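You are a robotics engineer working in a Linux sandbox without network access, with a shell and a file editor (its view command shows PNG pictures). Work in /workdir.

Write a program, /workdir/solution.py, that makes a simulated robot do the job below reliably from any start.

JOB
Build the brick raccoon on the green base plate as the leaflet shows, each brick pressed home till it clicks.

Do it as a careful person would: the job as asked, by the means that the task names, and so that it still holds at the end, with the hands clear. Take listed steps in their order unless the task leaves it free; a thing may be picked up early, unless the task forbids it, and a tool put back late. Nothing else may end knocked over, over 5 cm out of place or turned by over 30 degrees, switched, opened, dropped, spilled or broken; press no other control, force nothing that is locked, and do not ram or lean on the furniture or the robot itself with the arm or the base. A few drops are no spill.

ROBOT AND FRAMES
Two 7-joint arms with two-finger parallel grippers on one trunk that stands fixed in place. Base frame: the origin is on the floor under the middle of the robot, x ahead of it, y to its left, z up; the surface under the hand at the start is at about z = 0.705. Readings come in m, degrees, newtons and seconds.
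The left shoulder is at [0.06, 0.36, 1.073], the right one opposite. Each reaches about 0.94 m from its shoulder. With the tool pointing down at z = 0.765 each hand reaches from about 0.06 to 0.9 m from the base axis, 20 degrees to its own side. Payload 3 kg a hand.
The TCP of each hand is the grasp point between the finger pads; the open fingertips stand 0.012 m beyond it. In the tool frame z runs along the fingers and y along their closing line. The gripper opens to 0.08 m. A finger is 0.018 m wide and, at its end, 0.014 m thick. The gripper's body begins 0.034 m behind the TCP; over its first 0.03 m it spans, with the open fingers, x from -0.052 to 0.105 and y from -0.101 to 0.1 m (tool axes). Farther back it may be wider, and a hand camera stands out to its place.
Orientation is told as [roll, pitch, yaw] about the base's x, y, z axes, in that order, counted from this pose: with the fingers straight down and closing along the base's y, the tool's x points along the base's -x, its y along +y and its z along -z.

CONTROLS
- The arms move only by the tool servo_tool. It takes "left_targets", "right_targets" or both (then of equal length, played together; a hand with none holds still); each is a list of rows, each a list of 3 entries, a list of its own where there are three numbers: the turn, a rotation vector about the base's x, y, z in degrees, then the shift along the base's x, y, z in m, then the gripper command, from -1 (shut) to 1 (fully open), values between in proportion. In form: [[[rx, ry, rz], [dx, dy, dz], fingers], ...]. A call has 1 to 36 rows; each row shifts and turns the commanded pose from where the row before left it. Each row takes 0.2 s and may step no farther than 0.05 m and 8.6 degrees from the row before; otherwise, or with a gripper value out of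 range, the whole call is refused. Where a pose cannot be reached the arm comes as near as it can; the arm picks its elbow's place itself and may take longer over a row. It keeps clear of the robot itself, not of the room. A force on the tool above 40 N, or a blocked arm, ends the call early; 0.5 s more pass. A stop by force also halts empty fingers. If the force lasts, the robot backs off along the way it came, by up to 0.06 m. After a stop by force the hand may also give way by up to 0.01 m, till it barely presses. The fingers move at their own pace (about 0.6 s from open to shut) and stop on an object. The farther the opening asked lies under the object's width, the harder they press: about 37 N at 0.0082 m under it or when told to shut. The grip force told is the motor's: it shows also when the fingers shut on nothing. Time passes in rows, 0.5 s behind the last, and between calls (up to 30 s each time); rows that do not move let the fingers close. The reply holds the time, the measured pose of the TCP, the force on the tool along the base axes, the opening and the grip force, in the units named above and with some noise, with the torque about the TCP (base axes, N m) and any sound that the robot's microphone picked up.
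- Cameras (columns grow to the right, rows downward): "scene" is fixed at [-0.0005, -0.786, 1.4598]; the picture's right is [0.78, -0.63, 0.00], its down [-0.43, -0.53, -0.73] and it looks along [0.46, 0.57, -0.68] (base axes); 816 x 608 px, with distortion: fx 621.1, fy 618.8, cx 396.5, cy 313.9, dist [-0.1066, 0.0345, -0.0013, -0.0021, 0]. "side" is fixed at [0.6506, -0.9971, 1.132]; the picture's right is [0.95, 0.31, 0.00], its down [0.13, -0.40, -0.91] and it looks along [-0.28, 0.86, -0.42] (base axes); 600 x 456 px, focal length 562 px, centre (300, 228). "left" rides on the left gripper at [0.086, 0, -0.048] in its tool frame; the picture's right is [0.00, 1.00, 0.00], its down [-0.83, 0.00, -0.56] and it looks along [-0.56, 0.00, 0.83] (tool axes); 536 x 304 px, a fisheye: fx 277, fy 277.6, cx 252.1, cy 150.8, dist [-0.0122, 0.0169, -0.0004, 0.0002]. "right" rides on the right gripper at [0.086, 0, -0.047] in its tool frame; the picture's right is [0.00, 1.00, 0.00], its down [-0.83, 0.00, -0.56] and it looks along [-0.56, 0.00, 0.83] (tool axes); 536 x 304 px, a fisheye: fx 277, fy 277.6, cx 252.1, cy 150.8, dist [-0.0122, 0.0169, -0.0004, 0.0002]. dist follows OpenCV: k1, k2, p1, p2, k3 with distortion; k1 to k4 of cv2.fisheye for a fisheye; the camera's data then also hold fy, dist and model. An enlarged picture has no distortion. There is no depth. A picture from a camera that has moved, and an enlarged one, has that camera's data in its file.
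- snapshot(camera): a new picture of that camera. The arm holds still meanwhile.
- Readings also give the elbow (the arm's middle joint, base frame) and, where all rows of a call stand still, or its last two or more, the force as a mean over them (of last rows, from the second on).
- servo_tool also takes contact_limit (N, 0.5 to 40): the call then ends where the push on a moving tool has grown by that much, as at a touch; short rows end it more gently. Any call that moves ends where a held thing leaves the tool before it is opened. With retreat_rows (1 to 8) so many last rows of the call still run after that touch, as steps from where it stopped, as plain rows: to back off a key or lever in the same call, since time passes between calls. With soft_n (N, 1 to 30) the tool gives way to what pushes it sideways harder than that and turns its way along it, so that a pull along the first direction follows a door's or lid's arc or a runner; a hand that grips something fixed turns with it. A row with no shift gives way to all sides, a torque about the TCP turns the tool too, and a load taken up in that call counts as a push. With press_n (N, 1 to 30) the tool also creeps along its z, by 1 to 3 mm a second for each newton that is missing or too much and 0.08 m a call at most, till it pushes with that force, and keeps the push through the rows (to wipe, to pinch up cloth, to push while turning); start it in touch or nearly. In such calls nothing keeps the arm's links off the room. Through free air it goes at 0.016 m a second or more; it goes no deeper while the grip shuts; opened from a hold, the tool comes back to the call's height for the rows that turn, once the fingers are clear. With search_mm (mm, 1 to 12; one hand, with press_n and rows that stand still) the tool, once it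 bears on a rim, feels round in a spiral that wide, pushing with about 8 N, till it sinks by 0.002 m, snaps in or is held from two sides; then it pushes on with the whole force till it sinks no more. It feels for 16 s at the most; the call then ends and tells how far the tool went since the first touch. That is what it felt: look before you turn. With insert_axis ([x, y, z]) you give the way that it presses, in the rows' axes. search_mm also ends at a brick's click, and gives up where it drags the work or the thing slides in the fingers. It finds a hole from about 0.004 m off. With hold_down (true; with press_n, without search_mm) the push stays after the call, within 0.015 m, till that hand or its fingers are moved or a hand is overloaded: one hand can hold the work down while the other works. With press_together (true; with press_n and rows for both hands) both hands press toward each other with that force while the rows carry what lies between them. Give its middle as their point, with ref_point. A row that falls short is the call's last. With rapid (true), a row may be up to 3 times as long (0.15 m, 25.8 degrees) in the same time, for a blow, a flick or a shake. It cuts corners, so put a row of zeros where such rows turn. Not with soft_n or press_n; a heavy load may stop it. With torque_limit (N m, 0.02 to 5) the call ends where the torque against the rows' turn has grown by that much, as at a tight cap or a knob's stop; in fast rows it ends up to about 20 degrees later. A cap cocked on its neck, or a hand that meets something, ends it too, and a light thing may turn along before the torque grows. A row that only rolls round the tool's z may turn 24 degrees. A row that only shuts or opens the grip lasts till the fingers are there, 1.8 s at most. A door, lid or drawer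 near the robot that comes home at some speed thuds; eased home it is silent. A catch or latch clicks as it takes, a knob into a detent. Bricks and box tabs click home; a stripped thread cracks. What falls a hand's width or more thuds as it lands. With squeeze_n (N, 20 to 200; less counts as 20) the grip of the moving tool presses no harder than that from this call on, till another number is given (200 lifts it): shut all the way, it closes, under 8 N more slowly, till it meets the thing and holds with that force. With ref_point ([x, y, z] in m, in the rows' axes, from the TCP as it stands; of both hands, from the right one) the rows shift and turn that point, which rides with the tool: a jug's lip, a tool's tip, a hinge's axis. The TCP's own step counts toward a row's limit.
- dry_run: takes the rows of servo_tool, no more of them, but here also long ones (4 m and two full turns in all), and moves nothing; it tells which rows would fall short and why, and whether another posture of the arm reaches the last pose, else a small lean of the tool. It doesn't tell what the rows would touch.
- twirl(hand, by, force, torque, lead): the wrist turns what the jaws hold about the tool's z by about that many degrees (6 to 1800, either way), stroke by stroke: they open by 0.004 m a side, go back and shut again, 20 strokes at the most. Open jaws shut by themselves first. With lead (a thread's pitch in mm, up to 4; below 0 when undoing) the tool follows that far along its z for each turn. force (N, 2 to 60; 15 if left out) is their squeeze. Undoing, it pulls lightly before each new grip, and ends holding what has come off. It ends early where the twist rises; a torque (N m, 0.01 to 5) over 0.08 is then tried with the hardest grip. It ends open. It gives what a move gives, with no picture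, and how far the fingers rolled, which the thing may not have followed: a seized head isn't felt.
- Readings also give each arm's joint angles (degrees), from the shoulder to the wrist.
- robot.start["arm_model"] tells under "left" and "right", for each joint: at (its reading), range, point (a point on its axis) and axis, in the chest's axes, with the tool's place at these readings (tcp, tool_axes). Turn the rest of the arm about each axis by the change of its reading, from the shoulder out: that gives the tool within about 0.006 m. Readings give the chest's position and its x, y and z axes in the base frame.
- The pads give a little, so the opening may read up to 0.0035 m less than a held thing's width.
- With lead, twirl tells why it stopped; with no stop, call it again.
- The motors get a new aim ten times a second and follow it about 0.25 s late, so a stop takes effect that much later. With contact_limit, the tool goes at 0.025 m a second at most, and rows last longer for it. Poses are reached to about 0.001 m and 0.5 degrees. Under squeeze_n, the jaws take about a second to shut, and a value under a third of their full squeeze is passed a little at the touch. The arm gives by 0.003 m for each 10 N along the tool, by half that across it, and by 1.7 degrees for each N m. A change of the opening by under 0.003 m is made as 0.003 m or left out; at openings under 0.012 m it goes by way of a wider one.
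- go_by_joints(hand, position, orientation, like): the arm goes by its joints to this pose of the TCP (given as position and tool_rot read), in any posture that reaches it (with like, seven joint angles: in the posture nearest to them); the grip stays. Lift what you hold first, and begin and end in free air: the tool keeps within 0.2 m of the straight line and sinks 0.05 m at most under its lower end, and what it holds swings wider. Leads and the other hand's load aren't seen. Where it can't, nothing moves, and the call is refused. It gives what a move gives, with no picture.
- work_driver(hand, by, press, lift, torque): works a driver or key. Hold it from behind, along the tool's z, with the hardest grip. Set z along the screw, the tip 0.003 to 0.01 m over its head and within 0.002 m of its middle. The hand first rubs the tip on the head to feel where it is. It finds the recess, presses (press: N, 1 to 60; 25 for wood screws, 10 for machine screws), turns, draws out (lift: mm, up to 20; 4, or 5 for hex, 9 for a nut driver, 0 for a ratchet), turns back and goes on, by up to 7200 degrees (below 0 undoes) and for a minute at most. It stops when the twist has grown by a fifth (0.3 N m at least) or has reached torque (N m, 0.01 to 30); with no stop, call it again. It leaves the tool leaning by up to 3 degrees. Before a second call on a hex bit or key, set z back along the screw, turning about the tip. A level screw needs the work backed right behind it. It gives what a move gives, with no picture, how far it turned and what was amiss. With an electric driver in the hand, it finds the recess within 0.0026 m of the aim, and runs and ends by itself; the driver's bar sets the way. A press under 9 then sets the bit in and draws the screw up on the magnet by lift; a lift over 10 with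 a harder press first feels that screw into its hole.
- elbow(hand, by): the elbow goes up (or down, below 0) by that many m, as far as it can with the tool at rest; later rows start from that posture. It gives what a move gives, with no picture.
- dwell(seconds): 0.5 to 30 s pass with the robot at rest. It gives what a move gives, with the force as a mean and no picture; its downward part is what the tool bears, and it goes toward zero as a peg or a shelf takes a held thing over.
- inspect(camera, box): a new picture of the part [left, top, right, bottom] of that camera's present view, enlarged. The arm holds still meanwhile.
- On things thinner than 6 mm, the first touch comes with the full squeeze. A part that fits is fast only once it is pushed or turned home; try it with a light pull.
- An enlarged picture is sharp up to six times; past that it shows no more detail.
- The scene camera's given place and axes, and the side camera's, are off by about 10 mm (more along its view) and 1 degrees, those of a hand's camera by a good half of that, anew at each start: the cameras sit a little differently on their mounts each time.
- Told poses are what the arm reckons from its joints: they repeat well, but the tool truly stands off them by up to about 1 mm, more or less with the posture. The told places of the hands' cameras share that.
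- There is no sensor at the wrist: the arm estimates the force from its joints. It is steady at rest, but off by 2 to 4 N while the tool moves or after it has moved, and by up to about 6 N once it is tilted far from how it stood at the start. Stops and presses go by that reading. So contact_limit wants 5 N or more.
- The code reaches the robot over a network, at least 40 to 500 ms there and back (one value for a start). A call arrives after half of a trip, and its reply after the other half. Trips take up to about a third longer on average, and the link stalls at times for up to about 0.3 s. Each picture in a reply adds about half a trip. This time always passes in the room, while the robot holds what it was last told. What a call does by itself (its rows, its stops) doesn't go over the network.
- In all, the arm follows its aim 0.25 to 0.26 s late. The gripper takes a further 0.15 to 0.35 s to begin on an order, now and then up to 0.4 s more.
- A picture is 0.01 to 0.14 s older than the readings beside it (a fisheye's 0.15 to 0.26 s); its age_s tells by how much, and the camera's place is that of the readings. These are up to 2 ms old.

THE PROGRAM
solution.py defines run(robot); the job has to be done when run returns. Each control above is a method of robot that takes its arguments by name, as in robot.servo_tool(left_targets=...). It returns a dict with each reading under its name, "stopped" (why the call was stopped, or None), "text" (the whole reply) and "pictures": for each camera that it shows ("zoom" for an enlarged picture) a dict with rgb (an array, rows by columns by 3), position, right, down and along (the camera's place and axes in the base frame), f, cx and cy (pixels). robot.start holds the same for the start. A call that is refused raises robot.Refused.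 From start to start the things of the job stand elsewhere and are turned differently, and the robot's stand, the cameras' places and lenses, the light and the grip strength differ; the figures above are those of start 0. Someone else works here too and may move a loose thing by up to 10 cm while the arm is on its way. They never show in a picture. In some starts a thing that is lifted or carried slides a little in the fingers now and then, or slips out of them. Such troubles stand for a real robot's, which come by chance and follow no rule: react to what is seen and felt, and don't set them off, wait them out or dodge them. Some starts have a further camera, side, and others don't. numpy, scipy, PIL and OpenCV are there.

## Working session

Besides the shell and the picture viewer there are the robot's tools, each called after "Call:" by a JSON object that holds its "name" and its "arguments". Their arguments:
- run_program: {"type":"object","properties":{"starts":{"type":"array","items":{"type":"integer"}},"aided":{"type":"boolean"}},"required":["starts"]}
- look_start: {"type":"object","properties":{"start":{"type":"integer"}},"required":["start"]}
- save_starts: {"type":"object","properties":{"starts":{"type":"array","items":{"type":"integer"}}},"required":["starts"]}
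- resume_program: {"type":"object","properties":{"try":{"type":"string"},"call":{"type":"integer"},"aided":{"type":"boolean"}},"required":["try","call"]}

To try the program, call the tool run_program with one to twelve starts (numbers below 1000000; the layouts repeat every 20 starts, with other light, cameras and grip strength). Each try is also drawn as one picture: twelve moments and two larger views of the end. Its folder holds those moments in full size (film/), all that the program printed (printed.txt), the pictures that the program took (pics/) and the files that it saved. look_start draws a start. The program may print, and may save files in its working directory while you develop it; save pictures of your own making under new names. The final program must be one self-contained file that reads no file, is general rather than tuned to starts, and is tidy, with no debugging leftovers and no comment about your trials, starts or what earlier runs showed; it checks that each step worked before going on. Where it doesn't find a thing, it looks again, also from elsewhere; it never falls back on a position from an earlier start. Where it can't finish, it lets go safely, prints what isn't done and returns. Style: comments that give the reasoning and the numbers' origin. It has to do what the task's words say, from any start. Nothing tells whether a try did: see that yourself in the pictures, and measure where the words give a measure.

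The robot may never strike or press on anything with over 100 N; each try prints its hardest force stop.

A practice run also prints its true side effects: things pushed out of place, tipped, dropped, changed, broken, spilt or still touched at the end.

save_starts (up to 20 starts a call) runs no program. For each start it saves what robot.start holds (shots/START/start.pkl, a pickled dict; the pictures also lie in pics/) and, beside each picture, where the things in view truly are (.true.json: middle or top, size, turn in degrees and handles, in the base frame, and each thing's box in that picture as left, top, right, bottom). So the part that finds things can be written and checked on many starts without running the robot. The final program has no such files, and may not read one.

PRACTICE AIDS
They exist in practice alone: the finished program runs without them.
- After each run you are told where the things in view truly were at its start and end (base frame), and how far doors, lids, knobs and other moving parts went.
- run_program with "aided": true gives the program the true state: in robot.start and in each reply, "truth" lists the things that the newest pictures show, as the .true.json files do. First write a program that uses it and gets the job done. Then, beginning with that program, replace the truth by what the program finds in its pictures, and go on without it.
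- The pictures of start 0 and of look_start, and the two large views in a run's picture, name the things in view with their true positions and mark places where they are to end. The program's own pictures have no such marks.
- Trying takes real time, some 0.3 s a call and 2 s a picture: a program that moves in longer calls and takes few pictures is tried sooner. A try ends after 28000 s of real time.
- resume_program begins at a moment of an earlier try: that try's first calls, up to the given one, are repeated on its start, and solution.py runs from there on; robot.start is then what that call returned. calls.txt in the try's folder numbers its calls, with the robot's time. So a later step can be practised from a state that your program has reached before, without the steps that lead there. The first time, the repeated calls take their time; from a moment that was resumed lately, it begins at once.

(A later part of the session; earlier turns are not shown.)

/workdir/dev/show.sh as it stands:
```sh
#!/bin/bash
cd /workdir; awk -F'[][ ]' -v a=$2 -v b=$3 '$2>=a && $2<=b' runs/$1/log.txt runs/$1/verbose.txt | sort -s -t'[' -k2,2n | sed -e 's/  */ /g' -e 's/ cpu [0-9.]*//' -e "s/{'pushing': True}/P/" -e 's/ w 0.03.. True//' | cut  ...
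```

```bash
cd /workdir && dev/show.sh 020_start3 385 446 220
```

```text
[385 684s] pick True w 0.0307
[385 684s] left 2 {} tool [637.1 371.7 729.4] aim-tool [ 0.04 0.22 -0.16] [ 0.04 0. -0.01] F [ 1.6 0.6 -0.6]
[386 688s] left 15 {} tool [712.1 -4. 856. ] aim-tool [-0.46 0.53 0.41] [ 0.02 0.18 -0.11] F [ 0.4 -0.7 0.2]
[387 688s] held q 0.89 [0.35 0.37 0.13] mm rot [0. 0.24 0.02]
[387 688s] track {} ('q 0.79', '(0.6986 -0.0127 0.7046 y-141.4)', 'tilt', [0.14, 0.07], 'last 0.89')
[388 691s] left 3 {'contact_limit': 8} tool [711.1 -3.6 834.3] aim-tool [-0.22 0.43 -0.4 ] [ 0.01 -0.07 -0.16] F [ 0.4 -0.5 0. ]
[389 691s] held q 0.82 [ 0.17 0.35 -0.42] mm rot [0.03 0.28 0.02]
[389 691s] track {} ('q 0.75', '(0.6988 -0.0131 0.7050 y-141.3)', 'tilt', [0.12, 0.04], 'last 0.81')
[390 694s] left 2 {} tool [711.2 -3.3 831.9] aim-tool [-0.3 0.07 0.31] [-0.06 -0.02 0.19] F [ 1.3 0.7 -1.4]
[391 695s] left 2 {} tool [711.2 -3.3 831.9] aim-tool [-0.3 0.07 0.31] [-0.06 -0.02 0.19] F [ 1.6 0.5 -1.5]
[392 696s] left 2 {} tool [710.6 -2.7 833.2] aim-tool [ 0.09 -0.32 -0.54] [-0.06 -0.02 -0.2 ] F [ 1. -0.3 -1.8]
[393 697s] left 3 P tool [710.7 -3.1 830. ] aim-tool [-0.32 0.1 -3.12] [-0.02 0.03 -0.21] F [0.3 0.9 4.3]
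[394 698s] left 2 P tool [711. -3.3 829.7] aim-tool [-0.47 0.21 -5.02] [-0.08 0.11 -0.31] F [-0.7 1.8 7.4]
[395 700s] servo left 2 {} pos [0.7108, -0.0033, 0.8269] F [1.6, -0.2, 6.6] w 0.0307 heard: click | stops so far: 1, the hardest at 40 N
[395 700s] left 2 P tool [710.8 -3.3 826.9] aim-tool [-0.55 0.37 -4.42] [-0. 0.17 -0.21] F [ 1.6 -0.2 6.6]
[396 701s] PRESS True 2x2 (0.3 0.4 5.0|1 1 -1) (0.3 0.4 5.0|2 0 -2) (0.2 -0.5 6.3|1 -0 -2) (0.0 -0.1 3.1|0 1 4) (0.1 0.2 2.8|-1 2 7) (-0.0 0.1 0.0|2 -0 7) (0.1 0.2 0.0|2 -0 -1)
[396 701s] left 2 P tool [710.9 -3.3 826.9] aim-tool [-0.1 0. 0. ] [-0.01 -0.14 -0.1 ] F [ 2.1 -0.4 -1.4]
[397 702s] left 2 {} tool [710.9 -3.2 826.9] aim-tool [-0.06 -0.06 0. ] [-0.01 -0.09 -0.06] F [ 2. -0.1 -1.6]
[398 703s] left 3 {} tool [710.4 -3.6 857.4] aim-tool [ 0.28 0.22 -0.33] [-0.05 -0.01 0.02] F [ 1.8 -1. -1.8]
[399 703s] track {} ('q 0.77', '(0.6996 -0.0130 0.7048 y-141.1)', 'tilt', [0.15, 0.06], 'last 0.79')
[399 703s] == FILL step 7: black 2x2 at stud -3
[399 703s] PLAN step 7: black 2x2 at stud -3 -> ('right', 'black', '2x2', '(0.5950 -0.2533 0.7095 y24.2)', 'grip', [0.0, 0.0, 19.5], 'open 41', 'cost 0.9', 'slot')
[400 709s] left 20 {} tool [ 420.8 500.4 1049.9] aim-tool [-0.52 -0.26 0.06] [-0.13 -0. -0.06] F [ 1. -1. -2.5]
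[401 713s] right 15 {} tool [ 595.1 -253.6 819.3] aim-tool [-0.05 0.17 -0.19] [-0.07 0.17 -0.07] F [-1.4 -0.5 1.9] w 0.0418 True
[402 713s] notice [('black', '2x2', 0.89, 0.26)] patches 1 missing 0
[402 713s] PLAN step 7: black 2x2 at stud -3 -> ('right', 'black', '2x2', '(0.5957 -0.2528 0.7095 y24.3)', 'grip', [0.0, 0.0, 19.5], 'open 41', 'cost 0.9', 'slot')
[403 718s] right 5 {} tool [ 595.6 -252.6 754.5] aim-tool [ 0.07 -0.13 0.02] [ 0.17 -0.07 -0.03] F [-1.9 -0.5 2.5] w 0.0418 True
[404 720s] right 2 {'contact_limit': 9} tool [ 595.6 -252.7 728.8] aim-tool [ 0.07 -0.07 0.15] [ 0.11 -0.09 -0.03] F [-1.5 0. 1.6] w 0.0418 True
[405 722s] pick True w 0.0307
[405 722s] right 2 {} tool [ 595.7 -252.7 729. ] aim-tool [-0.02 -0.04 -0.04] [-0.09 0.15 -0.02] F [-0.6 0.4 2. ]
[406 725s] servo right 13 {} pos [0.7161, -0.0227, 0.8565] F [0.1, -0.2, 1.6] w 0.0307 right hand out of reach, approached as far as the arm can: row 10 (row 10: joint 1 at its end (1 is at the shoulder); short by 0.014 
[406 725s] right 13 {} tool [716.1 -22.7 856.5] aim-tool [0. 0. 0.] [0. 0. 0.] F [ 0.1 -0.2 1.6] w 0.0307 False
[407 725s] held q 0.90 [-0.04 -0.54 -1.09] mm rot [-0.02 0.7 -0.03]
[407 725s] track {} ('q 0.78', '(0.6992 -0.0132 0.7062 y-141.2)', 'tilt', [-0.01, 0.15], 'last 0.56')
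[408 727s] servo right 5 {} pos [0.7167, -0.0224, 0.8564] F [-2.1, -1.1, -0.1] w 0.0307 right hand out of reach, approached as far as the arm can: row 2 (row 2: joint 1 at its end (1 is at the shoulder); short by 0.022 m
[408 727s] right 5 {} tool [716.7 -22.4 856.4] aim-tool [0. 0. 0.] [0. 0. 0.] F [-2.1 -1.1 -0.1] w 0.0307 False
[409 727s] held q 0.90 [ 0.55 -0.01 -0.35] mm rot [-0.01 -1.94 0.04]
[409 727s] track {} ('q 0.82', '(0.6992 -0.0134 0.7062 y-141.2)', 'tilt', [-0.03, 0.12], 'last 0.54')
[410 730s] servo right 5 {} pos [0.7168, -0.0224, 0.8564] F [-2.2, -0.9, 0.0] w 0.0307 right hand out of reach, approached as far as the arm can: row 2 (row 2: joint 1 at its end (1 is at the shoulder); short by 0.022 m 
[410 730s] right 5 {} tool [716.8 -22.4 856.4] aim-tool [0. 0. 0.] [0. 0. 0.] F [-2.2 -0.9 0. ] w 0.0307 False
[411 730s] held q 0.90 [-0.18 0.03 0.32] mm rot [-0.01 0.83 0.02]
[411 730s] track {} ('q 0.82', '(0.6991 -0.0134 0.7060 y-141.2)', 'tilt', [-0.03, 0.13], 'last 0.56')
[412 732s] servo right 5 {} pos [0.7168, -0.0224, 0.8564] F [-2.2, -1.0, 0.1] w 0.0307 right hand out of reach, approached as far as the arm can: row 2 (row 2: joint 1 at its end (1 is at the shoulder); short by 0.022 m 
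[412 732s] right 5 {} tool [716.8 -22.4 856.4] aim-tool [0. 0. 0.] [0. 0. 0.] F [-2.2 -1. 0.1] w 0.0307 False
[413 732s] held q 0.90 [-0.12 0.02 0.22] mm rot [-0.01 0.58 0.02]
[413 732s] track {} ('q 0.82', '(0.6991 -0.0134 0.7061 y-141.2)', 'tilt', [-0.03, 0.13], 'last 0.56')
[414 734s] servo right 5 {} pos [0.7167, -0.0224, 0.8564] F [-2.2, -1.1, 0.0] w 0.0307 right hand out of reach, approached as far as the arm can: row 2 (row 2: joint 1 at its end (1 is at the shoulder); short by 0.022 m 
[414 734s] right 5 {} tool [716.7 -22.4 856.4] aim-tool [0. 0. 0.] [0. 0. 0.] F [-2.2 -1.1 0. ] w 0.0307 False
[415 734s] held q 0.90 [-0.16 -0.05 0.15] mm rot [-0.02 0.41 0.02]
[415 734s] track {} ('q 0.82', '(0.6991 -0.0134 0.7060 y-141.2)', 'tilt', [-0.03, 0.14], 'last 0.56')
[416 736s] servo right 5 {} pos [0.7167, -0.0224, 0.8564] F [-2.1, -1.0, 0.0] w 0.0307 right hand out of reach, approached as far as the arm can: row 2 (row 2: joint 1 at its end (1 is at the shoulder); short by 0.022 m 
[416 736s] right 5 {} tool [716.7 -22.4 856.4] aim-tool [0. 0. 0.] [0. 0. 0.] F [-2.1 -1. 0. ] w 0.0307 False
[417 736s] held q 0.90 [-0.12 -0.03 0.12] mm rot [-0.01 0.31 0.02]
[417 736s] track {} ('q 0.82', '(0.6991 -0.0135 0.7061 y-141.2)', 'tilt', [-0.03, 0.13], 'last 0.57')
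[418 739s] servo right 5 {} pos [0.7168, -0.0224, 0.8564] F [-2.1, -1.0, -0.1] w 0.0307 right hand out of reach, approached as far as the arm can: row 2 (row 2: joint 1 at its end (1 is at the shoulder); short by 0.022 m
[418 739s] right 5 {} tool [716.8 -22.4 856.4] aim-tool [0. 0. 0.] [0. 0. 0.] F [-2.1 -1. -0.1] w 0.0307 False
[419 739s] held q 0.90 [-0.02 0.03 0.1 ] mm rot [-0.01 0.25 0.02]
[419 739s] track {} ('q 0.82', '(0.6991 -0.0134 0.7061 y-141.2)', 'tilt', [-0.03, 0.13], 'last 0.57')
[420 741s] servo right 5 {} pos [0.7168, -0.0224, 0.8564] F [-2.2, -0.9, 0.1] w 0.0307 right hand out of reach, approached as far as the arm can: row 2 (row 2: joint 1 at its end (1 is at the shoulder); short by 0.022 m 
[420 741s] right 5 {} tool [716.8 -22.4 856.4] aim-tool [0. 0. 0.] [0. 0. 0.] F [-2.2 -0.9 0.1] w 0.0307 False
[421 741s] held q 0.90 [0. 0.02 0.06] mm rot [-0.01 0.14 0.02]
[421 741s] track {} ('q 0.82', '(0.6991 -0.0134 0.7061 y-141.2)', 'tilt', [-0.03, 0.13], 'last 0.56')
[422 744s] servo right 5 {} pos [0.7168, -0.0224, 0.8564] F [-2.3, -1.0, 0.0] w 0.0307 right hand out of reach, approached as far as the arm can: row 2 (row 2: joint 1 at its end (1 is at the shoulder); short by 0.022 m 
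[422 744s] right 5 {} tool [716.8 -22.4 856.4] aim-tool [0. 0. 0.] [0. 0. 0.] F [-2.3 -1. 0. ] w 0.0307 False
[423 744s] held q 0.90 [-0.03 0.01 0.08] mm rot [-0.01 0.15 0.01]
[423 744s] track {} ('q 0.82', '(0.6991 -0.0134 0.7061 y-141.2)', 'tilt', [-0.03, 0.14], 'last 0.57')
[424 746s] servo right 5 {} pos [0.7168, -0.0224, 0.8564] F [-2.3, -1.0, 0.0] w 0.0307 right hand out of reach, approached as far as the arm can: row 2 (row 2: joint 1 at its end (1 is at the shoulder); short by 0.022 m 
[424 746s] right 5 {} tool [716.8 -22.4 856.4] aim-tool [0. 0. 0.] [0. 0. 0.] F [-2.3 -1. 0. ] w 0.0307 False
[425 746s] held q 0.90 [0. 0. 0.03] mm rot [-0.02 0.08 0.02]
[425 746s] track {} ('q 0.82', '(0.6991 -0.0134 0.7061 y-141.2)', 'tilt', [-0.03, 0.13], 'last 0.56')
[426 748s] servo right 5 {} pos [0.7168, -0.0224, 0.8565] F [-2.3, -1.0, 0.1] w 0.0307 right hand out of reach, approached as far as the arm can: row 2 (row 2: joint 1 at its end (1 is at the shoulder); short by 0.022 m 
[426 748s] right 5 {} tool [716.8 -22.4 856.5] aim-tool [0. 0. 0.] [0. 0. 0.] F [-2.3 -1. 0.1] w 0.0307 False
[427 748s] held q 0.90 [-0. 0. 0.12] mm rot [-0. 0.06 0.01]
[427 748s] track {} ('q 0.82', '(0.6991 -0.0134 0.7061 y-141.2)', 'tilt', [-0.03, 0.13], 'last 0.57')
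[428 751s] servo right 5 {} pos [0.7168, -0.0224, 0.8564] F [-2.2, -1.1, 0.0] w 0.0307 right hand out of reach, approached as far as the arm can: row 2 (row 2: joint 1 at its end (1 is at the shoulder); short by 0.022 m 
[428 751s] right 5 {} tool [716.8 -22.4 856.4] aim-tool [0. 0. 0.] [0. 0. 0.] F [-2.2 -1.1 0. ] w 0.0307 False
[429 751s] held q 0.90 [ 0.01 0. -0.02] mm rot [-0.01 0.04 0.02]
[429 751s] track {} ('q 0.82', '(0.6991 -0.0134 0.7060 y-141.2)', 'tilt', [-0.03, 0.13], 'last 0.55')
[430 753s] servo right 5 {} pos [0.7168, -0.0224, 0.8565] F [-2.2, -1.0, 0.1] w 0.0307 right hand out of reach, approached as far as the arm can: row 2 (row 2: joint 1 at its end (1 is at the shoulder); short by 0.022 m 
[430 753s] right 5 {} tool [716.8 -22.4 856.5] aim-tool [0. 0. 0.] [0. 0. 0.] F [-2.2 -1. 0.1] w 0.0307 False
[431 753s] held q 0.90 [-0.02 0.01 0.12] mm rot [0.01 0.06 0. ]
[431 753s] track {} ('q 0.82', '(0.6991 -0.0134 0.7061 y-141.2)', 'tilt', [-0.03, 0.13], 'last 0.57')
[432 755s] servo right 5 {} pos [0.7168, -0.0225, 0.8564] F [-2.2, -1.1, -0.1] w 0.0307 right hand out of reach, approached as far as the arm can: row 2 (row 2: joint 1 at its end (1 is at the shoulder); short by 0.022 m
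[432 755s] right 5 {} tool [716.8 -22.5 856.4] aim-tool [0. 0. 0.] [0. 0. 0.] F [-2.2 -1.1 -0.1] w 0.0307 False
[433 755s] held q 0.90 [-0.09 0.08 0.01] mm rot [0.01 0.09 0.01]
[433 755s] track {} ('q 0.82', '(0.6991 -0.0134 0.7061 y-141.2)', 'tilt', [-0.03, 0.14], 'last 0.56')
[434 758s] servo right 5 {} pos [0.7168, -0.0224, 0.8564] F [-2.3, -1.0, 0.0] w 0.0307 right hand out of reach, approached as far as the arm can: row 2 (row 2: joint 1 at its end (1 is at the shoulder); short by 0.022 m 
[434 758s] right 5 {} tool [716.8 -22.4 856.4] aim-tool [0. 0. 0.] [0. 0. 0.] F [-2.3 -1. 0. ] w 0.0307 False
[435 758s] held q 0.90 [-0.02 -0.02 0.02] mm rot [ 0.01 0.09 -0. ]
[435 758s] track {} ('q 0.82', '(0.6991 -0.0134 0.7061 y-141.2)', 'tilt', [-0.03, 0.13], 'last 0.56')
[436 760s] servo right 5 {} pos [0.7168, -0.0224, 0.8565] F [-2.2, -1.0, 0.0] w 0.0307 right hand out of reach, approached as far as the arm can: row 2 (row 2: joint 1 at its end (1 is at the shoulder); short by 0.022 m 
[436 760s] right 5 {} tool [716.8 -22.4 856.5] aim-tool [0. 0. 0.] [0. 0. 0.] F [-2.2 -1. 0. ] w 0.0307 False
[437 760s] held q 0.90 [ 0.02 -0.02 0.08] mm rot [ 0. -0.01 0.01]
[437 760s] track {} ('q 0.82', '(0.6991 -0.0134 0.7061 y-141.2)', 'tilt', [-0.02, 0.13], 'last 0.58')
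[438 763s] servo right 5 {} pos [0.7168, -0.0225, 0.8564] F [-2.2, -1.1, 0.1] w 0.0307 right hand out of reach, approached as far as the arm can: row 2 (row 2: joint 1 at its end (1 is at the shoulder); short by 0.022 m 
[438 763s] right 5 {} tool [716.8 -22.5 856.4] aim-tool [0. 0. 0.] [0. 0. 0.] F [-2.2 -1.1 0.1] w 0.0307 False
[439 763s] held q 0.89 [-0.05 0.07 -0.04] mm rot [0. 0. 0.01]
[439 763s] track {} ('q 0.81', '(0.6991 -0.0134 0.7061 y-141.2)', 'tilt', [-0.03, 0.14], 'last 0.56')
[440 765s] servo right 5 {} pos [0.7168, -0.0225, 0.8564] F [-2.2, -1.1, 0.0] w 0.0307 right hand out of reach, approached as far as the arm can: row 2 (row 2: joint 1 at its end (1 is at the shoulder); short by 0.022 m 
[440 765s] right 5 {} tool [716.8 -22.5 856.4] aim-tool [0. 0. 0.] [0. 0. 0.] F [-2.2 -1.1 0. ] w 0.0307 False
[441 765s] held q 0.90 [-0.01 0.04 -0.06] mm rot [ 0. -0.04 0.02]
[441 765s] track {} ('q 0.82', '(0.6991 -0.0134 0.7061 y-141.2)', 'tilt', [-0.03, 0.13], 'last 0.56')
[442 767s] servo right 5 {} pos [0.7168, -0.0225, 0.8564] F [-2.1, -1.1, 0.1] w 0.0307 right hand out of reach, approached as far as the arm can: row 2 (row 2: joint 1 at its end (1 is at the shoulder); short by 0.022 m 
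[442 767s] right 5 {} tool [716.8 -22.5 856.4] aim-tool [0. 0. 0.] [0. 0. 0.] F [-2.1 -1.1 0.1] w 0.0307 False
[443 767s] held q 0.89 [-0.01 0.03 -0.04] mm rot [ 0. -0.05 0.02]
[443 767s] track {} ('q 0.82', '(0.6991 -0.0134 0.7060 y-141.2)', 'tilt', [-0.03, 0.13], 'last 0.57')
[444 770s] servo right 5 {} pos [0.7168, -0.0224, 0.8564] F [-2.2, -1.0, 0.0] w 0.0307 right hand out of reach, approached as far as the arm can: row 2 (row 2: joint 1 at its end (1 is at the shoulder); short by 0.022 m 
[444 770s] right 5 {} tool [716.8 -22.4 856.4] aim-tool [0. 0. 0.] [0. 0. 0.] F [-2.2 -1. 0. ] w 0.0307 False
[445 770s] held q 0.90 [ 0. -0.06 0.04] mm rot [0. 0.09 0. ]
[445 770s] track {} ('q 0.82', '(0.6991 -0.0134 0.7060 y-141.2)', 'tilt', [-0.03, 0.13], 'last 0.57')
[446 776s] right 19 {} tool [ 419.4 -500.2 1050.2] aim-tool [ 0.39 0.13 -0.13] [-0.13 0.26 -0.13] F [-0.7 -0.3 0.2]
```

```bash
cd /workdir && for s in 0 1 2 3 4 5; do echo "=== $s"; grep -E "FILL|PRESS|pop|Stuck" runs/020_start$s/log.txt | sed -e 's/== FILL//' | cut -c1-260 | grep -A3 -E "step (6|8)" | cut -c1-330; done; ls runs/020_start3
```

```text
=== 0
[374 696s]  step 6: white 2x6 at stud -1
[389 730s]   PRESS False 2x6 (0.1 0.5 5.8|-1 -1 0) (0.1 0.5 5.9|-0 -2 0) (-0.3 -0.2 4.9|-1 -1 -0) (-0.2 -0.5 4.4|-4 2 13) (-0.2 -0.8 4.4|-1 -0 2)
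[400 742s]   PRESS True 2x6 (-0.3 -0.2 5.2|-1 0 -0) (-0.3 -0.2 5.2|-1 -0 -0) (-0.3 -0.2 5.1|-1 -0 -0) (-0.0 0.2 3.5|-3 0 6) (-0.0 0.2 3.4|-3 1 11) (-0.0 0.2 3.2|-4 2 15) (-0.0 0.2 3.0|-3 1 19) (0.0 0.1 0.2|-5 1 21) (0.9 0.9 0.0|-1 0 2)
[403 745s]  step 7: grey 2x2 at stud -1
--
[466 870s]  step 8: grey 2x6 at stud -1
[478 896s]   PRESS False 2x6 (0.2 -0.2 5.9|-1 -0 -1) (-0.2 -0.7 3.8|-3 2 8) (-0.3 -0.7 3.8|-1 0 0)
[497 918s]   PRESS True 2x6 (-0.1 -0.8 5.4|-1 0 -2) (-0.2 -0.7 5.4|-1 -0 -2) (0.7 -0.1 5.8|-0 -1 -2) (0.2 -0.3 2.0|-2 -0 3) (0.1 -0.5 1.8|-3 1 6) (-0.2 -0.7 1.5|-3 1 12) (-0.2 -0.7 1.4|-4 2 16) (-0.2 -0.7 1.3|-4 2 20) (-0.2 -0.7 1.1|-5 3 24) (-0.2 -0.9 1.1|-7 
[500 921s]  step 9: black slope at stud -3
=== 1
[351 598s]  step 6: white 2x6 at stud -1
[363 619s]   PRESS False 2x6 (-0.3 0.0 6.0|0 -1 -1) (-0.6 -0.1 4.2|0 -1 6) (-0.7 -0.1 4.2|0 -1 -1)
[374 630s]   PRESS True 2x6 (-0.2 0.1 5.4|0 -1 -4) (-0.6 -0.0 1.3|1 -1 2) (-0.6 0.1 1.2|-1 0 5) (-0.7 0.1 1.1|1 -1 8) (-0.7 0.1 1.0|-1 0 12) (-0.7 0.1 0.8|-3 1 15) (-0.6 0.4 0.8|-4 2 19) (-0.5 0.3 -2.1|-0 -1 18) (-0.7 0.3 -1.9|0 -1 0)
[377 633s]  step 7: grey 2x2 at stud -1
--
[434 735s]  step 8: grey 2x6 at stud -1
[456 769s]   PRESS True 2x6 (-0.0 -0.2 5.6|-3 -1 -0) (-0.2 -0.5 3.4|-2 -2 4) (-0.1 -0.9 3.2|-3 -2 8) (-0.1 -0.8 3.2|-4 -1 11) (-0.1 -0.9 3.1|-6 -2 16) (-0.1 -0.9 3.0|-5 -2 19) (-0.1 -0.9 2.9|-7 -3 22) (0.1 -0.7 2.8|-8 -4 26) (0.1 -0.7 2.7|-8 -4 29) (0.1 -0.7 2
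[459 771s]  step 9: black slope at stud -3
[474 797s]   PRESS True slope (0.3 -0.0 5.1|-2 1 -1) (0.2 -0.4 2.9|-5 -1 5) (0.2 -0.7 2.7|-5 -1 9) (0.2 -0.4 2.4|-4 -1 11) (0.0 -0.6 -0.2|-4 -2 10) (0.0 -0.6 -0.2|-2 -1 -1)
=== 2
[308 518s]  step 6: white 2x6 at stud -1
[320 540s]   PRESS False 2x6 (0.3 0.1 5.6|3 1 -1) (0.1 0.3 3.7|0 1 7) (0.1 0.4 3.7|2 -0 -0)
[331 552s]   PRESS True 2x6 (0.3 0.1 5.2|1 1 -3) (-0.1 0.3 1.4|2 1 1) (-0.2 0.6 1.4|0 2 6) (-0.2 0.6 1.4|0 2 10) (-0.2 0.6 1.3|-1 3 14) (-0.2 0.5 1.1|-1 2 17) (-0.1 0.6 0.7|-2 4 21) (-0.1 0.5 -2.1|-2 5 22) (-0.1 0.5 -2.1|2 2 0)
[334 554s]  step 7: grey 2x2 at stud -1
--
[394 654s]  step 8: grey 2x6 at stud -1
[407 683s]   PRESS False 2x6 (-0.0 0.2 5.4|0 -0 -1) (-0.4 0.4 4.2|-0 -0 6) (-0.5 0.6 4.2|0 -0 -1)
[424 702s]   PRESS False 2x6 (0.2 0.1 5.2|2 1 -4) (0.1 0.4 2.1|1 2 2) (-0.1 0.8 1.9|0 2 6) (-0.0 0.8 1.6|-0 3 10) (0.0 0.7 1.2|-2 4 14) (0.0 0.7 1.1|-1 3 17) (-0.1 0.7 0.9|-2 4 21) (-0.2 0.8 0.7|-4 5 25) (-0.3 0.7 0.6|-2 4 28) (-0.3 0.7 0.6|-3 4 29) (-0.1 0.8 
=== 3
[353 628s]  step 6: white 2x6 at stud -1
[365 653s]   PRESS False 2x6 (0.1 -0.3 6.0|2 0 -1) (0.1 0.3 3.7|-1 2 7) (0.2 0.5 3.6|1 1 0)
[377 667s]   PRESS True 2x6 (0.3 0.0 5.6|-0 1 -3) (0.1 -0.0 1.2|1 1 2) (0.2 0.1 1.1|-0 2 6) (0.2 0.2 1.0|-2 2 10) (0.2 0.2 0.8|-1 2 12) (0.3 0.3 0.7|-2 3 16) (0.5 0.3 0.6|-2 2 19) (0.5 0.3 -2.0|-0 1 18) (0.5 0.4 -2.2|-4 1 22) (0.5 0.6 -2.2|-1 -1 1)
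[380 670s]  step 7: grey 2x2 at stud -1
=== 4
[315 577s]  step 6: white 2x6 at stud -1
[332 610s]   PRESS True 2x6 (0.1 0.4 5.4|-1 -0 -0) (0.0 0.4 5.5|-1 -0 -0) (0.1 -0.1 5.4|-0 0 0) (-0.4 0.4 3.5|-2 1 6) (-0.4 0.3 3.4|-1 1 9) (-0.5 0.3 3.1|-3 1 13) (-0.5 0.3 3.1|-1 -0 -0)
[335 612s]  step 7: grey 2x2 at stud -1
[348 642s]   PRESS True 2x2 (-0.3 0.1 6.7|1 -1 2) (-0.3 0.1 6.3|0 -1 4) (-0.3 -0.1 3.4|1 -2 7) (-0.4 -0.1 3.4|1 -2 2)
--
[408 733s]  step 8: grey 2x6 at stud -1
[421 764s]   PRESS False 2x6 (0.3 -0.1 5.7|-0 -1 1) (-0.2 -0.1 4.5|-2 -0 10) (-0.2 -0.1 4.5|0 -2 1)
[435 780s]   PRESS True 2x6 (-0.2 0.4 5.3|-0 -0 -1) (-0.3 0.3 5.2|-0 -0 -1) (0.7 -0.0 6.2|-1 0 -0) (0.7 0.1 3.3|-1 0 6) (0.6 0.2 3.2|-2 1 10) (0.5 0.3 3.1|-2 2 13) (0.5 0.4 2.9|-3 3 17) (0.7 0.5 2.8|-3 2 20) (0.8 0.6 2.3|-3 3 23) (0.9 0.6 2.2|-4 4 26) (1.1 0.8
[438 782s]  step 9: black slope at stud -3
=== 5
[329 637s]  step 6: white 2x6 at stud -1
[343 666s]   PRESS False 2x6 (0.3 -0.6 5.8|-0 -1 0) (0.3 -0.6 5.8|-0 -1 0) (-0.1 -0.0 5.6|0 -1 1) (-0.4 -0.2 3.6|-1 -2 8) (-0.4 -0.3 3.6|-1 -2 2)
[353 680s]   PRESS True 2x6 (0.3 0.1 5.2|-1 -1 -2) (0.2 -0.5 1.7|-1 1 4) (-0.0 -0.8 1.7|-2 2 7) (-0.0 -0.8 1.6|-2 1 12) (-0.0 -0.8 1.4|-4 2 17) (0.0 -0.9 1.2|-3 0 20) (0.1 -0.8 -1.6|-2 1 19) (0.2 -0.8 -1.7|-1 -1 2)
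[356 683s]  step 7: grey 2x2 at stud -1
--
[439 846s]  step 8: grey 2x6 at stud -1
[451 879s]   PRESS False 2x6 (-0.4 -0.4 3.7|-1 0 9) (-0.4 -0.4 3.7|-0 0 2)
[468 901s]   PRESS True 2x6 (0.4 0.3 4.7|-0 -0 -1) (0.2 0.3 5.2|-1 -1 -1) (0.1 -0.2 1.7|-2 -0 2) (0.2 -0.3 1.7|-3 1 7) (0.1 -0.3 1.6|-4 1 11) (0.0 -0.4 1.4|-3 2 16) (0.0 -0.4 1.4|-5 2 21) (0.0 -0.4 1.3|-6 2 25) (0.0 -0.4 1.2|-5 1 28) (-0.2 -0.2 1.0|-5 1 30) (-
[471 904s]  step 9: black slope at stud -3
calls.txt
film
film.png
log.txt
pics
printed.txt
solution.py
state_119.pkl
state_141.pkl
state_160.pkl
state_184.pkl
state_207.pkl
state_234.pkl
state_265.pkl
state_303.pkl
state_333.pkl
state_353.pkl
state_36.pkl
state_380.pkl
state_399.pkl
state_55.pkl
state_76.pkl
state_98.pkl
verbose.txt
```

```bash
cd /workdir && dev/show.sh 020_start4 240 352 250 | grep -v "notice\|PLAN" | cut -c1-250
```

```text
[240 446s] right 5 {} tool [ 488.4 -452. 750.6] aim-tool [ 0.18 0.35 -0.24] [0.14 0.01 0.07] F [ 2.4 -3.1 -0.2] w 0.0419 True
[241 448s] right 2 {'contact_limit': 9} tool [ 488.7 -452.2 725.1] aim-tool [-0.01 0.48 -0.24] [-0.02 -0.09 -0.12] F [ 4.4 -1.2 0.8] w 0.0419 True
[242 450s] pick True w 0.0307
[242 450s] right 2 {} tool [ 488.7 -452.1 725.2] aim-tool [-0.01 0.25 -0.22] [-0.01 -0.06 -0.08] F [ 4.4 -1.3 1. ]
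[243 454s] right 17 {} tool [670.7 -14.9 818.3] aim-tool [ 0. -0.33 0.19] [-0. -0.06 -0.19] F [ 2.5 -0.8 -0.2]
[244 454s] held q 0.86 [-0.57 0.21 0.46] mm rot [ 0.05 -0.69 -0.03]
[244 454s] track {} ('q 0.79', '(0.6699 -0.0306 0.7054 y-90.4)', 'tilt', [-0.02, 0.04], 'last 0.87')
[245 456s] right 3 {'contact_limit': 8} tool [669.9 -14.5 796.4] aim-tool [-0.25 -0.15 0. ] [-0.17 0.02 0.07] F [ 1.6 -1.5 -0.1]
[246 456s] held q 0.85 [-0.1 -0.24 -0.19] mm rot [-0.02 0.29 0.01]
[246 456s] track {} ('q 0.77', '(0.6701 -0.0305 0.7055 y-90.4)', 'tilt', [-0.1, 0.03], 'last 0.88')
[247 458s] right 2 {} tool [669.6 -13.5 795.1] aim-tool [-0.01 -0.62 -0.18] [0.09 0.05 0.06] F [ 3.9 -0.7 -0.5]
[248 460s] right 2 {} tool [670. -14.7 795. ] aim-tool [-0.27 0.16 -0.11] [0.09 0.05 0.06] F [ 1.9 -2.3 -0.1]
[249 461s] right 2 {} tool [669.9 -14.6 794.9] aim-tool [-0.2 0.09 -0.05] [0.09 0.05 0.06] F [ 1.9 -2.1 -0.2]
[250 462s] right 3 P tool [669.5 -14.8 792.5] aim-tool [-0.18 0.19 -3.18] [0.14 0.17 0.1 ] F [ 3.9 -3.3 5.3]
[251 463s] right 2 P tool [669.6 -14.7 792.2] aim-tool [-0.25 0.1 -5.08] [0.04 0.17 0.1 ] F [ 1.8 -2. 9.4]
[252 464s] right 2 P tool [669.6 -14.7 789.5] aim-tool [-0.57 -0.08 -4.58] [0.04 0.17 0.1 ] F [ 1.3 -1.9 8.4]
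[253 465s] PRESS True 2x2 (0.1 1.0 5.8|4 -1 -0) (-0.4 -0.2 5.7|2 -2 -0) (-0.3 -0.1 5.6|2 -2 -0) (0.1 -0.3 3.2|4 -3 5) (0.0 -0.2 2.9|2 -2 9) (-0.0 -0.2 0.2|1 -2 8) (-0.0 -0.4 0.2|2 -2 0)
[253 465s] right 2 P tool [669.6 -14.9 789.5] aim-tool [0. 0.2 0. ] [0. 0. 0.] F [ 2.2 -1.5 0. ]
[254 467s] right 2 {} tool [669.6 -14.8 789.5] aim-tool [0. 0.07 0. ] [0. 0. 0.] F [ 2.2 -1.4 -0.3]
[255 468s] right 3 {} tool [669.2 -14.8 818.7] aim-tool [0.26 0.04 0.52] [0. 0. 0.] F [ 3.2 -1.5 -0.8]
[256 468s] track {} ('q 0.78', '(0.6693 -0.0310 0.7056 y-90.5)', 'tilt', [-0.1, 0.15], 'last 0.72')
[256 468s] == FILL step 5: grey slope at stud -3
[257 474s] right 19 {} tool [ 418.8 -499.5 1050. ] aim-tool [ 0.78 -0.33 0. ] [-0.13 -0.19 0.07] F [ 3.3 -1. -0.4]
[258 479s] left 24 {} tool [482.3 226.6 813.3] aim-tool [0. 0. 0.] [ 0. 0. -0.] F [ 1.5 -1.5 1.6] w 0.0419 True
[260 488s] left 5 {} tool [482. 228.5 749.8] aim-tool [ 0.19 -0.12 0.27] [ 0.1 0.26 -0.07] F [-0.1 -1.5 1.2] w 0.0419 True
[261 490s] left 2 {'contact_limit': 9} tool [482.3 228.6 724.3] aim-tool [-0. -0.18 0.27] [ 0.1 0.26 -0.07] F [ 1.3 -0.7 0.3] w 0.0419 True
[262 492s] pick True w 0.0307
[262 492s] left 2 {} tool [482.3 228.1 724.3] aim-tool [-0. 0.21 0.18] [-0.17 0.06 -0.05] F [ 0.9 -1. 0.8]
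[263 495s] left 13 {} tool [669.4 16.5 818.6] aim-tool [ 0.24 0.33 -0.01] [ 0.07 0.13 -0.09] F [ 0.3 -0.5 1. ]
[264 495s] held q 0.68 [ 0.15 0.46 -0.78] mm rot [-0. 0.7 0.04]
[264 495s] track {} ('q 0.80', '(0.6702 -0.0316 0.7055 y-90.3)', 'tilt', [0.04, 0.04], 'last 0.00')
[265 498s] left 3 {'contact_limit': 8} tool [669.5 17.8 795.2] aim-tool [ 0.38 -0.24 0.03] [ 0.03 -0.04 0.15] F [ 1.4 -0.6 1.4]
[266 498s] held q 0.72 [-0.06 0.11 -0.01] mm rot [-0. 0.17 0.02]
[266 498s] track {} ('q 0.80', '(0.6702 -0.0316 0.7054 y-90.3)', 'tilt', [0.06, -0.0], 'last 0.00')
[267 500s] left 2 {} tool [670.5 16.1 794.3] aim-tool [-0.36 0.04 -0.43] [-0.01 -0.06 0.16] F [ 1.8 -1. 1.9]
[268 502s] left 2 {} tool [670.6 16.2 794.3] aim-tool [-0.42 -0.02 -0.43] [-0.01 -0.06 -0.16] F [ 1.4 -1. 2.1]
[269 503s] left 2 {} tool [670.5 16.1 794.3] aim-tool [-0.36 0.04 -0.43] [-0.01 -0.06 -0.16] F [ 1.3 -1. 2.1]
[270 504s] servo left 3 {} pos [0.6697, 0.0156, 0.7917] F [-0.6, 0.2, 8.9] w 0.0307 heard: pop
[270 504s] left 3 P tool [669.7 15.6 791.7] aim-tool [-0.13 0.78 -3.56] [ 0.08 0. -0.25] F [-0.6 0.2 8.9]
[271 505s] left 2 P tool [669.9 15.6 789.7] aim-tool [-0.26 0.74 -3.76] [ 0.08 0. -0.25] F [-1.2 -0.2 9.9]
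[272 506s] left 2 P tool [669.9 15.5 788.8] aim-tool [-0.29 0.86 -5.06] [ 0.08 -0.1 -0.25] F [-1.7 0.4 11.3]
[273 507s] left 2 P tool [670. 15.4 788.8] aim-tool [-0.62 1.09 -7.26] [-0.02 -0.1 -0.25] F [-2.9 1.2 14.7]
[274 508s] left 2 P tool [670.2 15.3 788.8] aim-tool [-1.2 1.4 -9.46] [-0.02 -0.1 -0.25] F [-1.3 0.6 19. ]
[275 510s] PRESS True slope (-0.1 0.6 6.2|2 -1 2) (-0.0 0.7 6.2|1 -1 2) (-0.1 0.6 6.2|1 -1 2) (-0.6 -0.2 3.5|-1 0 9) (-0.6 -0.0 1.6|-1 -0 10) (-0.7 -0.0 0.6|-2 0 11) (-0.8 0.1 0.6|-3 1 15) (-0.9 0.3 0.6|-1 1 19) (-1.0 0.3 0.6|1 -0 2)
[275 510s] left 2 P tool [670.2 15.2 788.8] aim-tool [0. 0.1 0. ] [ 0. 0. -0.] F [ 0.9 -0.5 2.5]
[276 511s] left 2 {} tool [670.2 15.1 788.8] aim-tool [0. 0.13 0. ] [-0. -0. -0.] F [ 0.6 -0.6 2.1]
[277 512s] left 3 {} tool [669.3 14.9 818.9] aim-tool [ 0.59 0.21 -0.06] [-0. 0. -0.] F [ 0.5 -1.5 -1.3]
[278 512s] track {} ('q 0.79', '(0.6704 -0.0332 0.7055 y-90.2)', 'tilt', [0.07, 0.08], 'last 0.60')
[278 512s] == FILL step 5: grey slope at stud +1
[279 518s] left 19 {} tool [ 419.4 499.6 1049.8] aim-tool [0.39 0.26 0.13] [-0.06 0.07 0.06] F [ 1.3 -0.8 -0.7]
[280 524s] right 24 {} tool [ 639.5 -509.4 813.9] aim-tool [-0. -0.65 0.43] [-0.01 -0.29 -0.02] F [ 2.2 -1.7 -0.6] w 0.0419 True
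[282 526s] right 5 {} tool [ 638.8 -509.7 750.2] aim-tool [ 0.04 -0.77 -0. ] [-0.09 -0.03 -0.13] F [ 1.8 -0.1 -0.7] w 0.0419 True
[283 528s] right 2 {'contact_limit': 9} tool [ 638.6 -510.3 724.5] aim-tool [ 0.17 -0.38 0.13] [-0.09 -0.03 -0.13] F [ 1.4 -1.6 -1. ] w 0.0419 True
[284 530s] pick True w 0.0307
[284 530s] right 2 {} tool [ 638.6 -510.6 724.3] aim-tool [ 0.11 -0.05 0.21] [ 0.15 0.09 -0.08] F [ 2.6 -1.7 -0.8]
[285 534s] right 17 {} tool [671.3 -47.7 818.2] aim-tool [0. 0. 0.] [-0. -0. -0.] F [ 3.5 -3.3 1.4]
[286 534s] held q 0.92 [ 0.49 0.31 -0.28] mm rot [ 0.03 0.79 -0.01]
[286 534s] track {} ('q 0.83', '(0.6698 -0.0331 0.7051 y-90.4)', 'tilt', [-0.11, -0.1], 'last 0.00')
[287 538s] right 3 {'contact_limit': 8} tool [669.3 -50.2 795.8] aim-tool [ 0.36 0.33 -0.3 ] [-0.02 -0.18 -0.04] F [ 1. -2.2 -0.8]
[288 538s] held q 0.91 [-0.46 -0.22 -0.27] mm rot [ 0.03 0.26 -0.03]
[288 538s] track {} ('q 0.84', '(0.6697 -0.0328 0.7052 y-90.3)', 'tilt', [-0.13, -0.13], 'last 0.00')
[289 540s] right 2 {} tool [669.8 -48.6 794. ] aim-tool [-0.15 0.14 -0.08] [ 0.05 -0.18 -0.04] F [ 2.5 -0.5 -0.9]
[290 541s] right 3 P tool [669.4 -48.6 791.4] aim-tool [-0.12 0.07 -3.03] [ 0.08 -0.18 -0.06] F [ 1.1 -1.2 5.8]
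[291 542s] right 2 P tool [669.5 -48.6 791. ] aim-tool [-0.15 0.11 -4.83] [ 0.08 -0.28 -0.06] F [-0.4 -2.1 9.6]
[292 543s] right 2 P tool [669.5 -48.9 788.7] aim-tool [-0.46 0.24 -4.73] [ 0.08 -0.08 -0.06] F [ 4. -1.7 9.4]
[293 544s] right 2 P tool [669.5 -48.9 788.7] aim-tool [-0.45 0.25 -6.93] [ 0.18 -0.08 -0.06] F [ 3.4 -2.8 11.5]
[294 545s] PRESS True slope (0.1 -0.2 5.6|2 -0 -1) (0.2 0.2 3.0|1 -1 6) (0.2 0.1 2.6|-0 -2 10) (0.5 0.1 0.3|4 -2 9) (0.5 0.1 0.3|3 -3 12) (0.8 0.5 0.2|1 -2 1)
[294 545s] right 2 P tool [669.1 -49.2 788.6] aim-tool [0.4 0.3 0.1] [-0.1 -0.1 -0. ] F [ 1.4 -1.7 1.2]
[295 547s] right 2 {} tool [669. -49.2 788.6] aim-tool [0.32 0.2 0.06] [-0.07 -0.06 -0. ] F [ 1.8 -1.9 0.6]
[296 548s] right 3 {} tool [669. -49.3 819.2] aim-tool [ 0.21 0.19 -0.35] [-0.04 -0.04 -0. ] F [ 1.9 -0.9 -2.1]
[297 548s] track {} ('q 0.79', '(0.6688 -0.0335 0.7053 y-90.5)', 'tilt', [-0.15, -0.06], 'last 0.73')
[297 548s] == FILL step 5: black slope at stud +4
[298 552s] right 12 {} tool [ 620.6 -320.7 820.3] aim-tool [ 0.42 0.31 -0.49] [-0.13 0.02 -0.12] F [ 2.5 -0.4 -1. ] w 0.0419 True
[300 557s] right 5 {} tool [ 621.5 -320.2 754.9] aim-tool [-0.37 0.04 0.01] [-0.13 0.02 0.14] F [ 2.7 -1.8 0.4] w 0.0419 True
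[301 559s] right 2 {'contact_limit': 9} tool [ 620.7 -320.1 729.1] aim-tool [ 0.15 -0.02 0.21] [-0.13 0.02 0.14] F [ 2.2 -0.9 -0.6] w 0.0419 True
[302 561s] pick True w 0.0309
[302 561s] right 2 {} tool [ 620.7 -320.2 729.1] aim-tool [0.1 0.05 0.14] [-0.08 0.01 0.09] F [ 2.1 -1. -0.6]
[303 563s] right 10 {} tool [668.6 -97.9 818.9] aim-tool [-0.24 0.24 -0.2 ] [ 0.13 -0. 0.07] F [ 2.8 -2.4 -1.6]
[304 563s] held q 0.84 [-0.3 0.01 -0.32] mm rot [ 0.03 0.83 -0.05]
[304 563s] track {} ('q 0.84', '(0.6691 -0.0334 0.7049 y-90.4)', 'tilt', [-0.2, -0.15], 'last 0.00')
[305 566s] right 3 {'contact_limit': 8} tool [668.3 -97.7 795.6] aim-tool [ 0.07 0.16 -0.17] [0.15 0.12 0.08] F [ 2.7 -0.6 0.9]
[306 566s] held q 0.83 [-0.37 0.29 -0.08] mm rot [ 0.02 0.03 -0.02]
[306 566s] track {} ('q 0.83', '(0.6689 -0.0332 0.7050 y-90.4)', 'tilt', [-0.14, -0.1], 'last 0.00')
[307 568s] right 2 {} tool [668.5 -97.7 793.5] aim-tool [-0.06 0.18 0.18] [0.2 0.16 0.07] F [ 2.7 -1. 0.9]
[308 570s] right 3 P tool [668.5 -97.2 791.4] aim-tool [-0.31 -0.32 -3.12] [-0.2 0.14 -0.39] F [ 1.6 -2.8 7. ]
[309 571s] right 2 P tool [668.7 -97.1 791.2] aim-tool [-0.53 -0.43 -5.12] [-0.2 0.14 -0.29] F [ 0.3 -3.5 11.3]
[310 572s] right 2 P tool [668.7 -97.1 788.4] aim-tool [-0.89 -0.58 -4.52] [-0.2 0.04 -0.29] F [ 2.1 -2.9 10.7]
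[311 573s] right 2 P tool [668.7 -97. 788.4] aim-tool [-0.78 -0.64 -6.72] [-0.1 0.14 -0.19] F [ 0.6 -3.8 14.8]
[312 574s] PRESS True slope (0.2 -0.1 5.2|3 -1 1) (-0.3 -0.1 3.1|2 -3 7) (-0.4 -0.3 2.9|0 -4 11) (-0.3 -0.3 0.1|2 -3 11) (-0.4 -0.3 0.1|1 -4 15) (-0.4 -0.5 0.1|3 -3 1)
[312 574s] right 2 P tool [668.9 -97. 788.4] aim-tool [-0.2 0. 0. ] [-0. -0.2 -0.1] F [ 2.6 -2.9 0.9]
[313 576s] right 2 {} tool [668.9 -97.1 788.3] aim-tool [-0.13 0.06 0.06] [-0. -0.19 -0.07] F [ 2.7 -2.8 0.5]
[314 577s] right 3 {} tool [668.8 -96.9 818.2] aim-tool [-0.02 -0.09 0.11] [-0. -0.13 -0.04] F [ 2.9 -2.8 -0.9]
[315 577s] track {} ('q 0.82', '(0.6691 -0.0330 0.7052 y-90.4)', 'tilt', [-0.2, -0.03], 'last 0.76')
[315 577s] == FILL step 6: white 2x6 at stud -1
[316 582s] right 18 {} tool [ 420.7 -499.9 1050.5] aim-tool [-0.46 -0.06 -0.32] [ 0. -0.06 -0.13] F [ 2.3 -0.9 -0.3]
[317 587s] left 18 {} tool [706.9 225.3 820.1] aim-tool [-0.07 0.44 -0.1 ] [ 0.19 -0.04 -0.04] F [ 0. -1.5 0.8] w 0.0419 True
[319 591s] left 5 {} tool [706.2 225.2 755.3] aim-tool [0.21 0.49 0.17] [-0.06 -0.07 -0.1 ] F [ 0.4 -1.3 0. ] w 0.0419 True
[320 593s] left 2 {'contact_limit': 9} tool [707.4 226.2 730.8] aim-tool [-0.57 -0.16 -0.48] [-0.06 -0. -0.1 ] F [-0.1 -0.1 -0.3] w 0.0419 True
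[321 595s] pick True w 0.0307
[321 595s] left 2 {} tool [707.3 226.1 730.8] aim-tool [-0.3 -0.04 -0.31] [-0.04 -0. 0.13] F [-0.5 0.1 -0.5]
[322 598s] left 11 {} tool [669.1 -17.6 837.8] aim-tool [ 0.08 0.37 -0.01] [0.2 0.06 0.02] F [ 1.5 -1. -0.6]
[323 598s] held q 0.87 [0.12 0.47 0.69] mm rot [-0.01 -0.28 -0.02]
[323 598s] track {} ('q 0.76', '(0.6695 -0.0333 0.7054 y-90.2)', 'tilt', [0.08, 0.03], 'last 0.00')
[324 601s] left 3 {'contact_limit': 8} tool [669.7 -17.6 816.5] aim-tool [-0.33 -0. -0.43] [ 0.11 -0.04 0.12] F [-0.5 0.9 0. ]
[325 601s] held q 0.85 [ 0.01 -0.04 0.12] mm rot [-0.03 -0.02 -0.03]
[325 601s] track {} ('q 0.77', '(0.6696 -0.0334 0.7054 y-90.2)', 'tilt', [0.06, 0.04], 'last 0.00')
[326 603s] left 2 {} tool [669.7 -17.5 814.3] aim-tool [-0.28 -0.06 0.04] [ 0.1 -0.02 0.12] F [-1.1 -0.1 -0.5]
[327 604s] left 2 {} tool [669.7 -17.6 814.4] aim-tool [-0.28 0. -0.03] [ 0.1 -0.02 0.12] F [-1.2 -0.1 -0.4]
[328 605s] left 2 {} tool [669.2 -17.5 814.3] aim-tool [ 0.05 -0.06 0.04] [-0.23 -0.15 -0.14] F [-0.1 0.3 0.1]
[329 606s] left 3 P tool [669.7 -18. 812.4] aim-tool [-0.65 0.54 -3.54] [ 0.15 0.07 -0.22] F [-2.3 0.6 6.4]
[330 608s] left 2 P tool [669.6 -18. 812.3] aim-tool [-0.6 0.57 -5.64] [ 0.25 0.27 -0.21] F [-1.4 0.6 9.4]
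[331 609s] left 2 P tool [669.6 -18.1 812. ] aim-tool [-0.93 0.88 -7.54] [ 0.05 0.37 -0.21] F [-2.9 1.4 13.4]
[332 610s] PRESS True 2x6 (0.1 0.4 5.4|-1 -0 -0) (0.0 0.4 5.5|-1 -0 -0) (0.1 -0.1 5.4|-0 0 0) (-0.4 0.4 3.5|-2 1 6) (-0.4 0.3 3.4|-1 1 9) (-0.5 0.3 3.1|-3 1 13) (-0.5 0.3 3.1|-1 -0 -0)
[332 610s] left 2 P tool [669.6 -18.1 812. ] aim-tool [0. 0. 0.] [-0. 0. 0.] F [-0.6 -0.3 -0.2]
[333 611s] left 2 {} tool [669.5 -18.1 812. ] aim-tool [0.06 0. 0. ] [0. 0. 0.] F [-0.3 -0.6 -0.4]
[334 612s] left 3 {} tool [669. -17.8 841.4] aim-tool [ 0.37 -0.2 0.39] [0. 0. 0.] F [0.8 0. 0.2]
[335 612s] track {} ('q 0.58', '(0.6702 -0.0339 0.7057 y-89.9)', 'tilt', [0.1, -0.22], 'last 0.22')
[335 612s] == FILL step 7: grey 2x2 at stud -1
[336 619s] left 23 {} tool [572.7 386.4 819.1] aim-tool [0.35 0.67 0.29] [-0.08 -0.11 0.07] F [ 0.4 -2.2 -1.5] w 0.0419 True
[338 624s] left 5 {} tool [572.5 387.1 754.4] aim-tool [0.41 0.11 0.47] [-0.08 -0.11 0.16] F [ 0.5 -0.3 1.2] w 0.0419 True
[339 626s] left 2 {'contact_limit': 9} tool [572.7 386.8 729.3] aim-tool [0.28 0.31 0.21] [-0.11 -0.16 -0.17] F [ 0.7 -1.2 1.5] w 0.0419 True
[340 628s] pick True w 0.0309
[340 628s] left 2 {} tool [572.7 386.8 729.3] aim-tool [0.18 0.2 0.13] [-0.07 -0.1 -0.11] F [ 0.5 -1.1 1.4]
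[341 633s] left 22 {} tool [669.5 -18. 856.8] aim-tool [0.42 0.04 0.12] [ 0.07 -0.06 -0.02] F [-0.6 -0.2 0.3]
[342 633s] held q 0.87 [-1.32 0.49 -0.42] mm rot [0.01 0.01 0.11]
[342 633s] track {} ('q 0.68', '(0.6702 -0.0339 0.7053 y-89.9)', 'tilt', [0.02, -0.01], 'last 0.25')
[343 636s] left 3 {'contact_limit': 8} tool [669.3 -16.5 833.6] aim-tool [ 0.21 -0.08 0.11] [ 0.07 -0.08 0.03] F [ 1.3 -1.4 -1. ]
[344 636s] held q 0.85 [ 0.16 0.05 -0.17] mm rot [0.06 0.55 0.04]
[344 636s] track {} ('q 0.68', '(0.6699 -0.0336 0.7054 y-89.9)', 'tilt', [0.01, -0.02], 'last 0.31')
[345 638s] left 2 {} tool [669.4 -16.6 833.5] aim-tool [-0.04 0.16 -0.79] [-0.12 -0.04 0. ] F [ 0.9 -1.2 1.5]
[346 639s] left 2 {} tool [669.4 -16.6 833.1] aim-tool [-0.04 0.16 -0.53] [-0.12 -0.04 0. ] F [ 0.4 -1.2 3.5]
[347 640s] left 3 P tool [669.2 -16.6 830.2] aim-tool [-0.21 0.46 -3.42] [-0.08 0.05 -0. ] F [ 1. -2.4 6.7]
[348 642s] PRESS True 2x2 (-0.3 0.1 6.7|1 -1 2) (-0.3 0.1 6.3|0 -1 4) (-0.3 -0.1 3.4|1 -2 7) (-0.4 -0.1 3.4|1 -2 2)
[348 642s] left 2 P tool [669.2 -16.7 830.2] aim-tool [0. 0.1 0. ] [-0.1 -0.1 0. ] F [ 1.4 -1.6 1.7]
[349 643s] left 2 {} tool [668.9 -16.3 829.3] aim-tool [ 0.19 -0.2 0.59] [-0.06 -0.07 0. ] F [ 1.4 -1.7 -0.5]
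[350 644s] left 3 {} tool [668.8 -16.5 859.2] aim-tool [0.19 0. 0.45] [-0.04 -0.04 0. ] F [ 0.1 -0.7 -0.8]
[351 644s] track {} ('q 0.61', '(0.6699 -0.0333 0.7059 y-90.0)', 'tilt', [0.58, -0.11], 'last 0.26')
[351 644s] == FILL step 7: black 2x2 at stud -3
[352 650s] left 19 {} tool [497.8 470.9 814.8] aim-tool [ 0.5 -0.27 -0.17] [-0.06 -0.02 0.02] F [ 0.9 -1.5 0.9] w 0.0419 True
```

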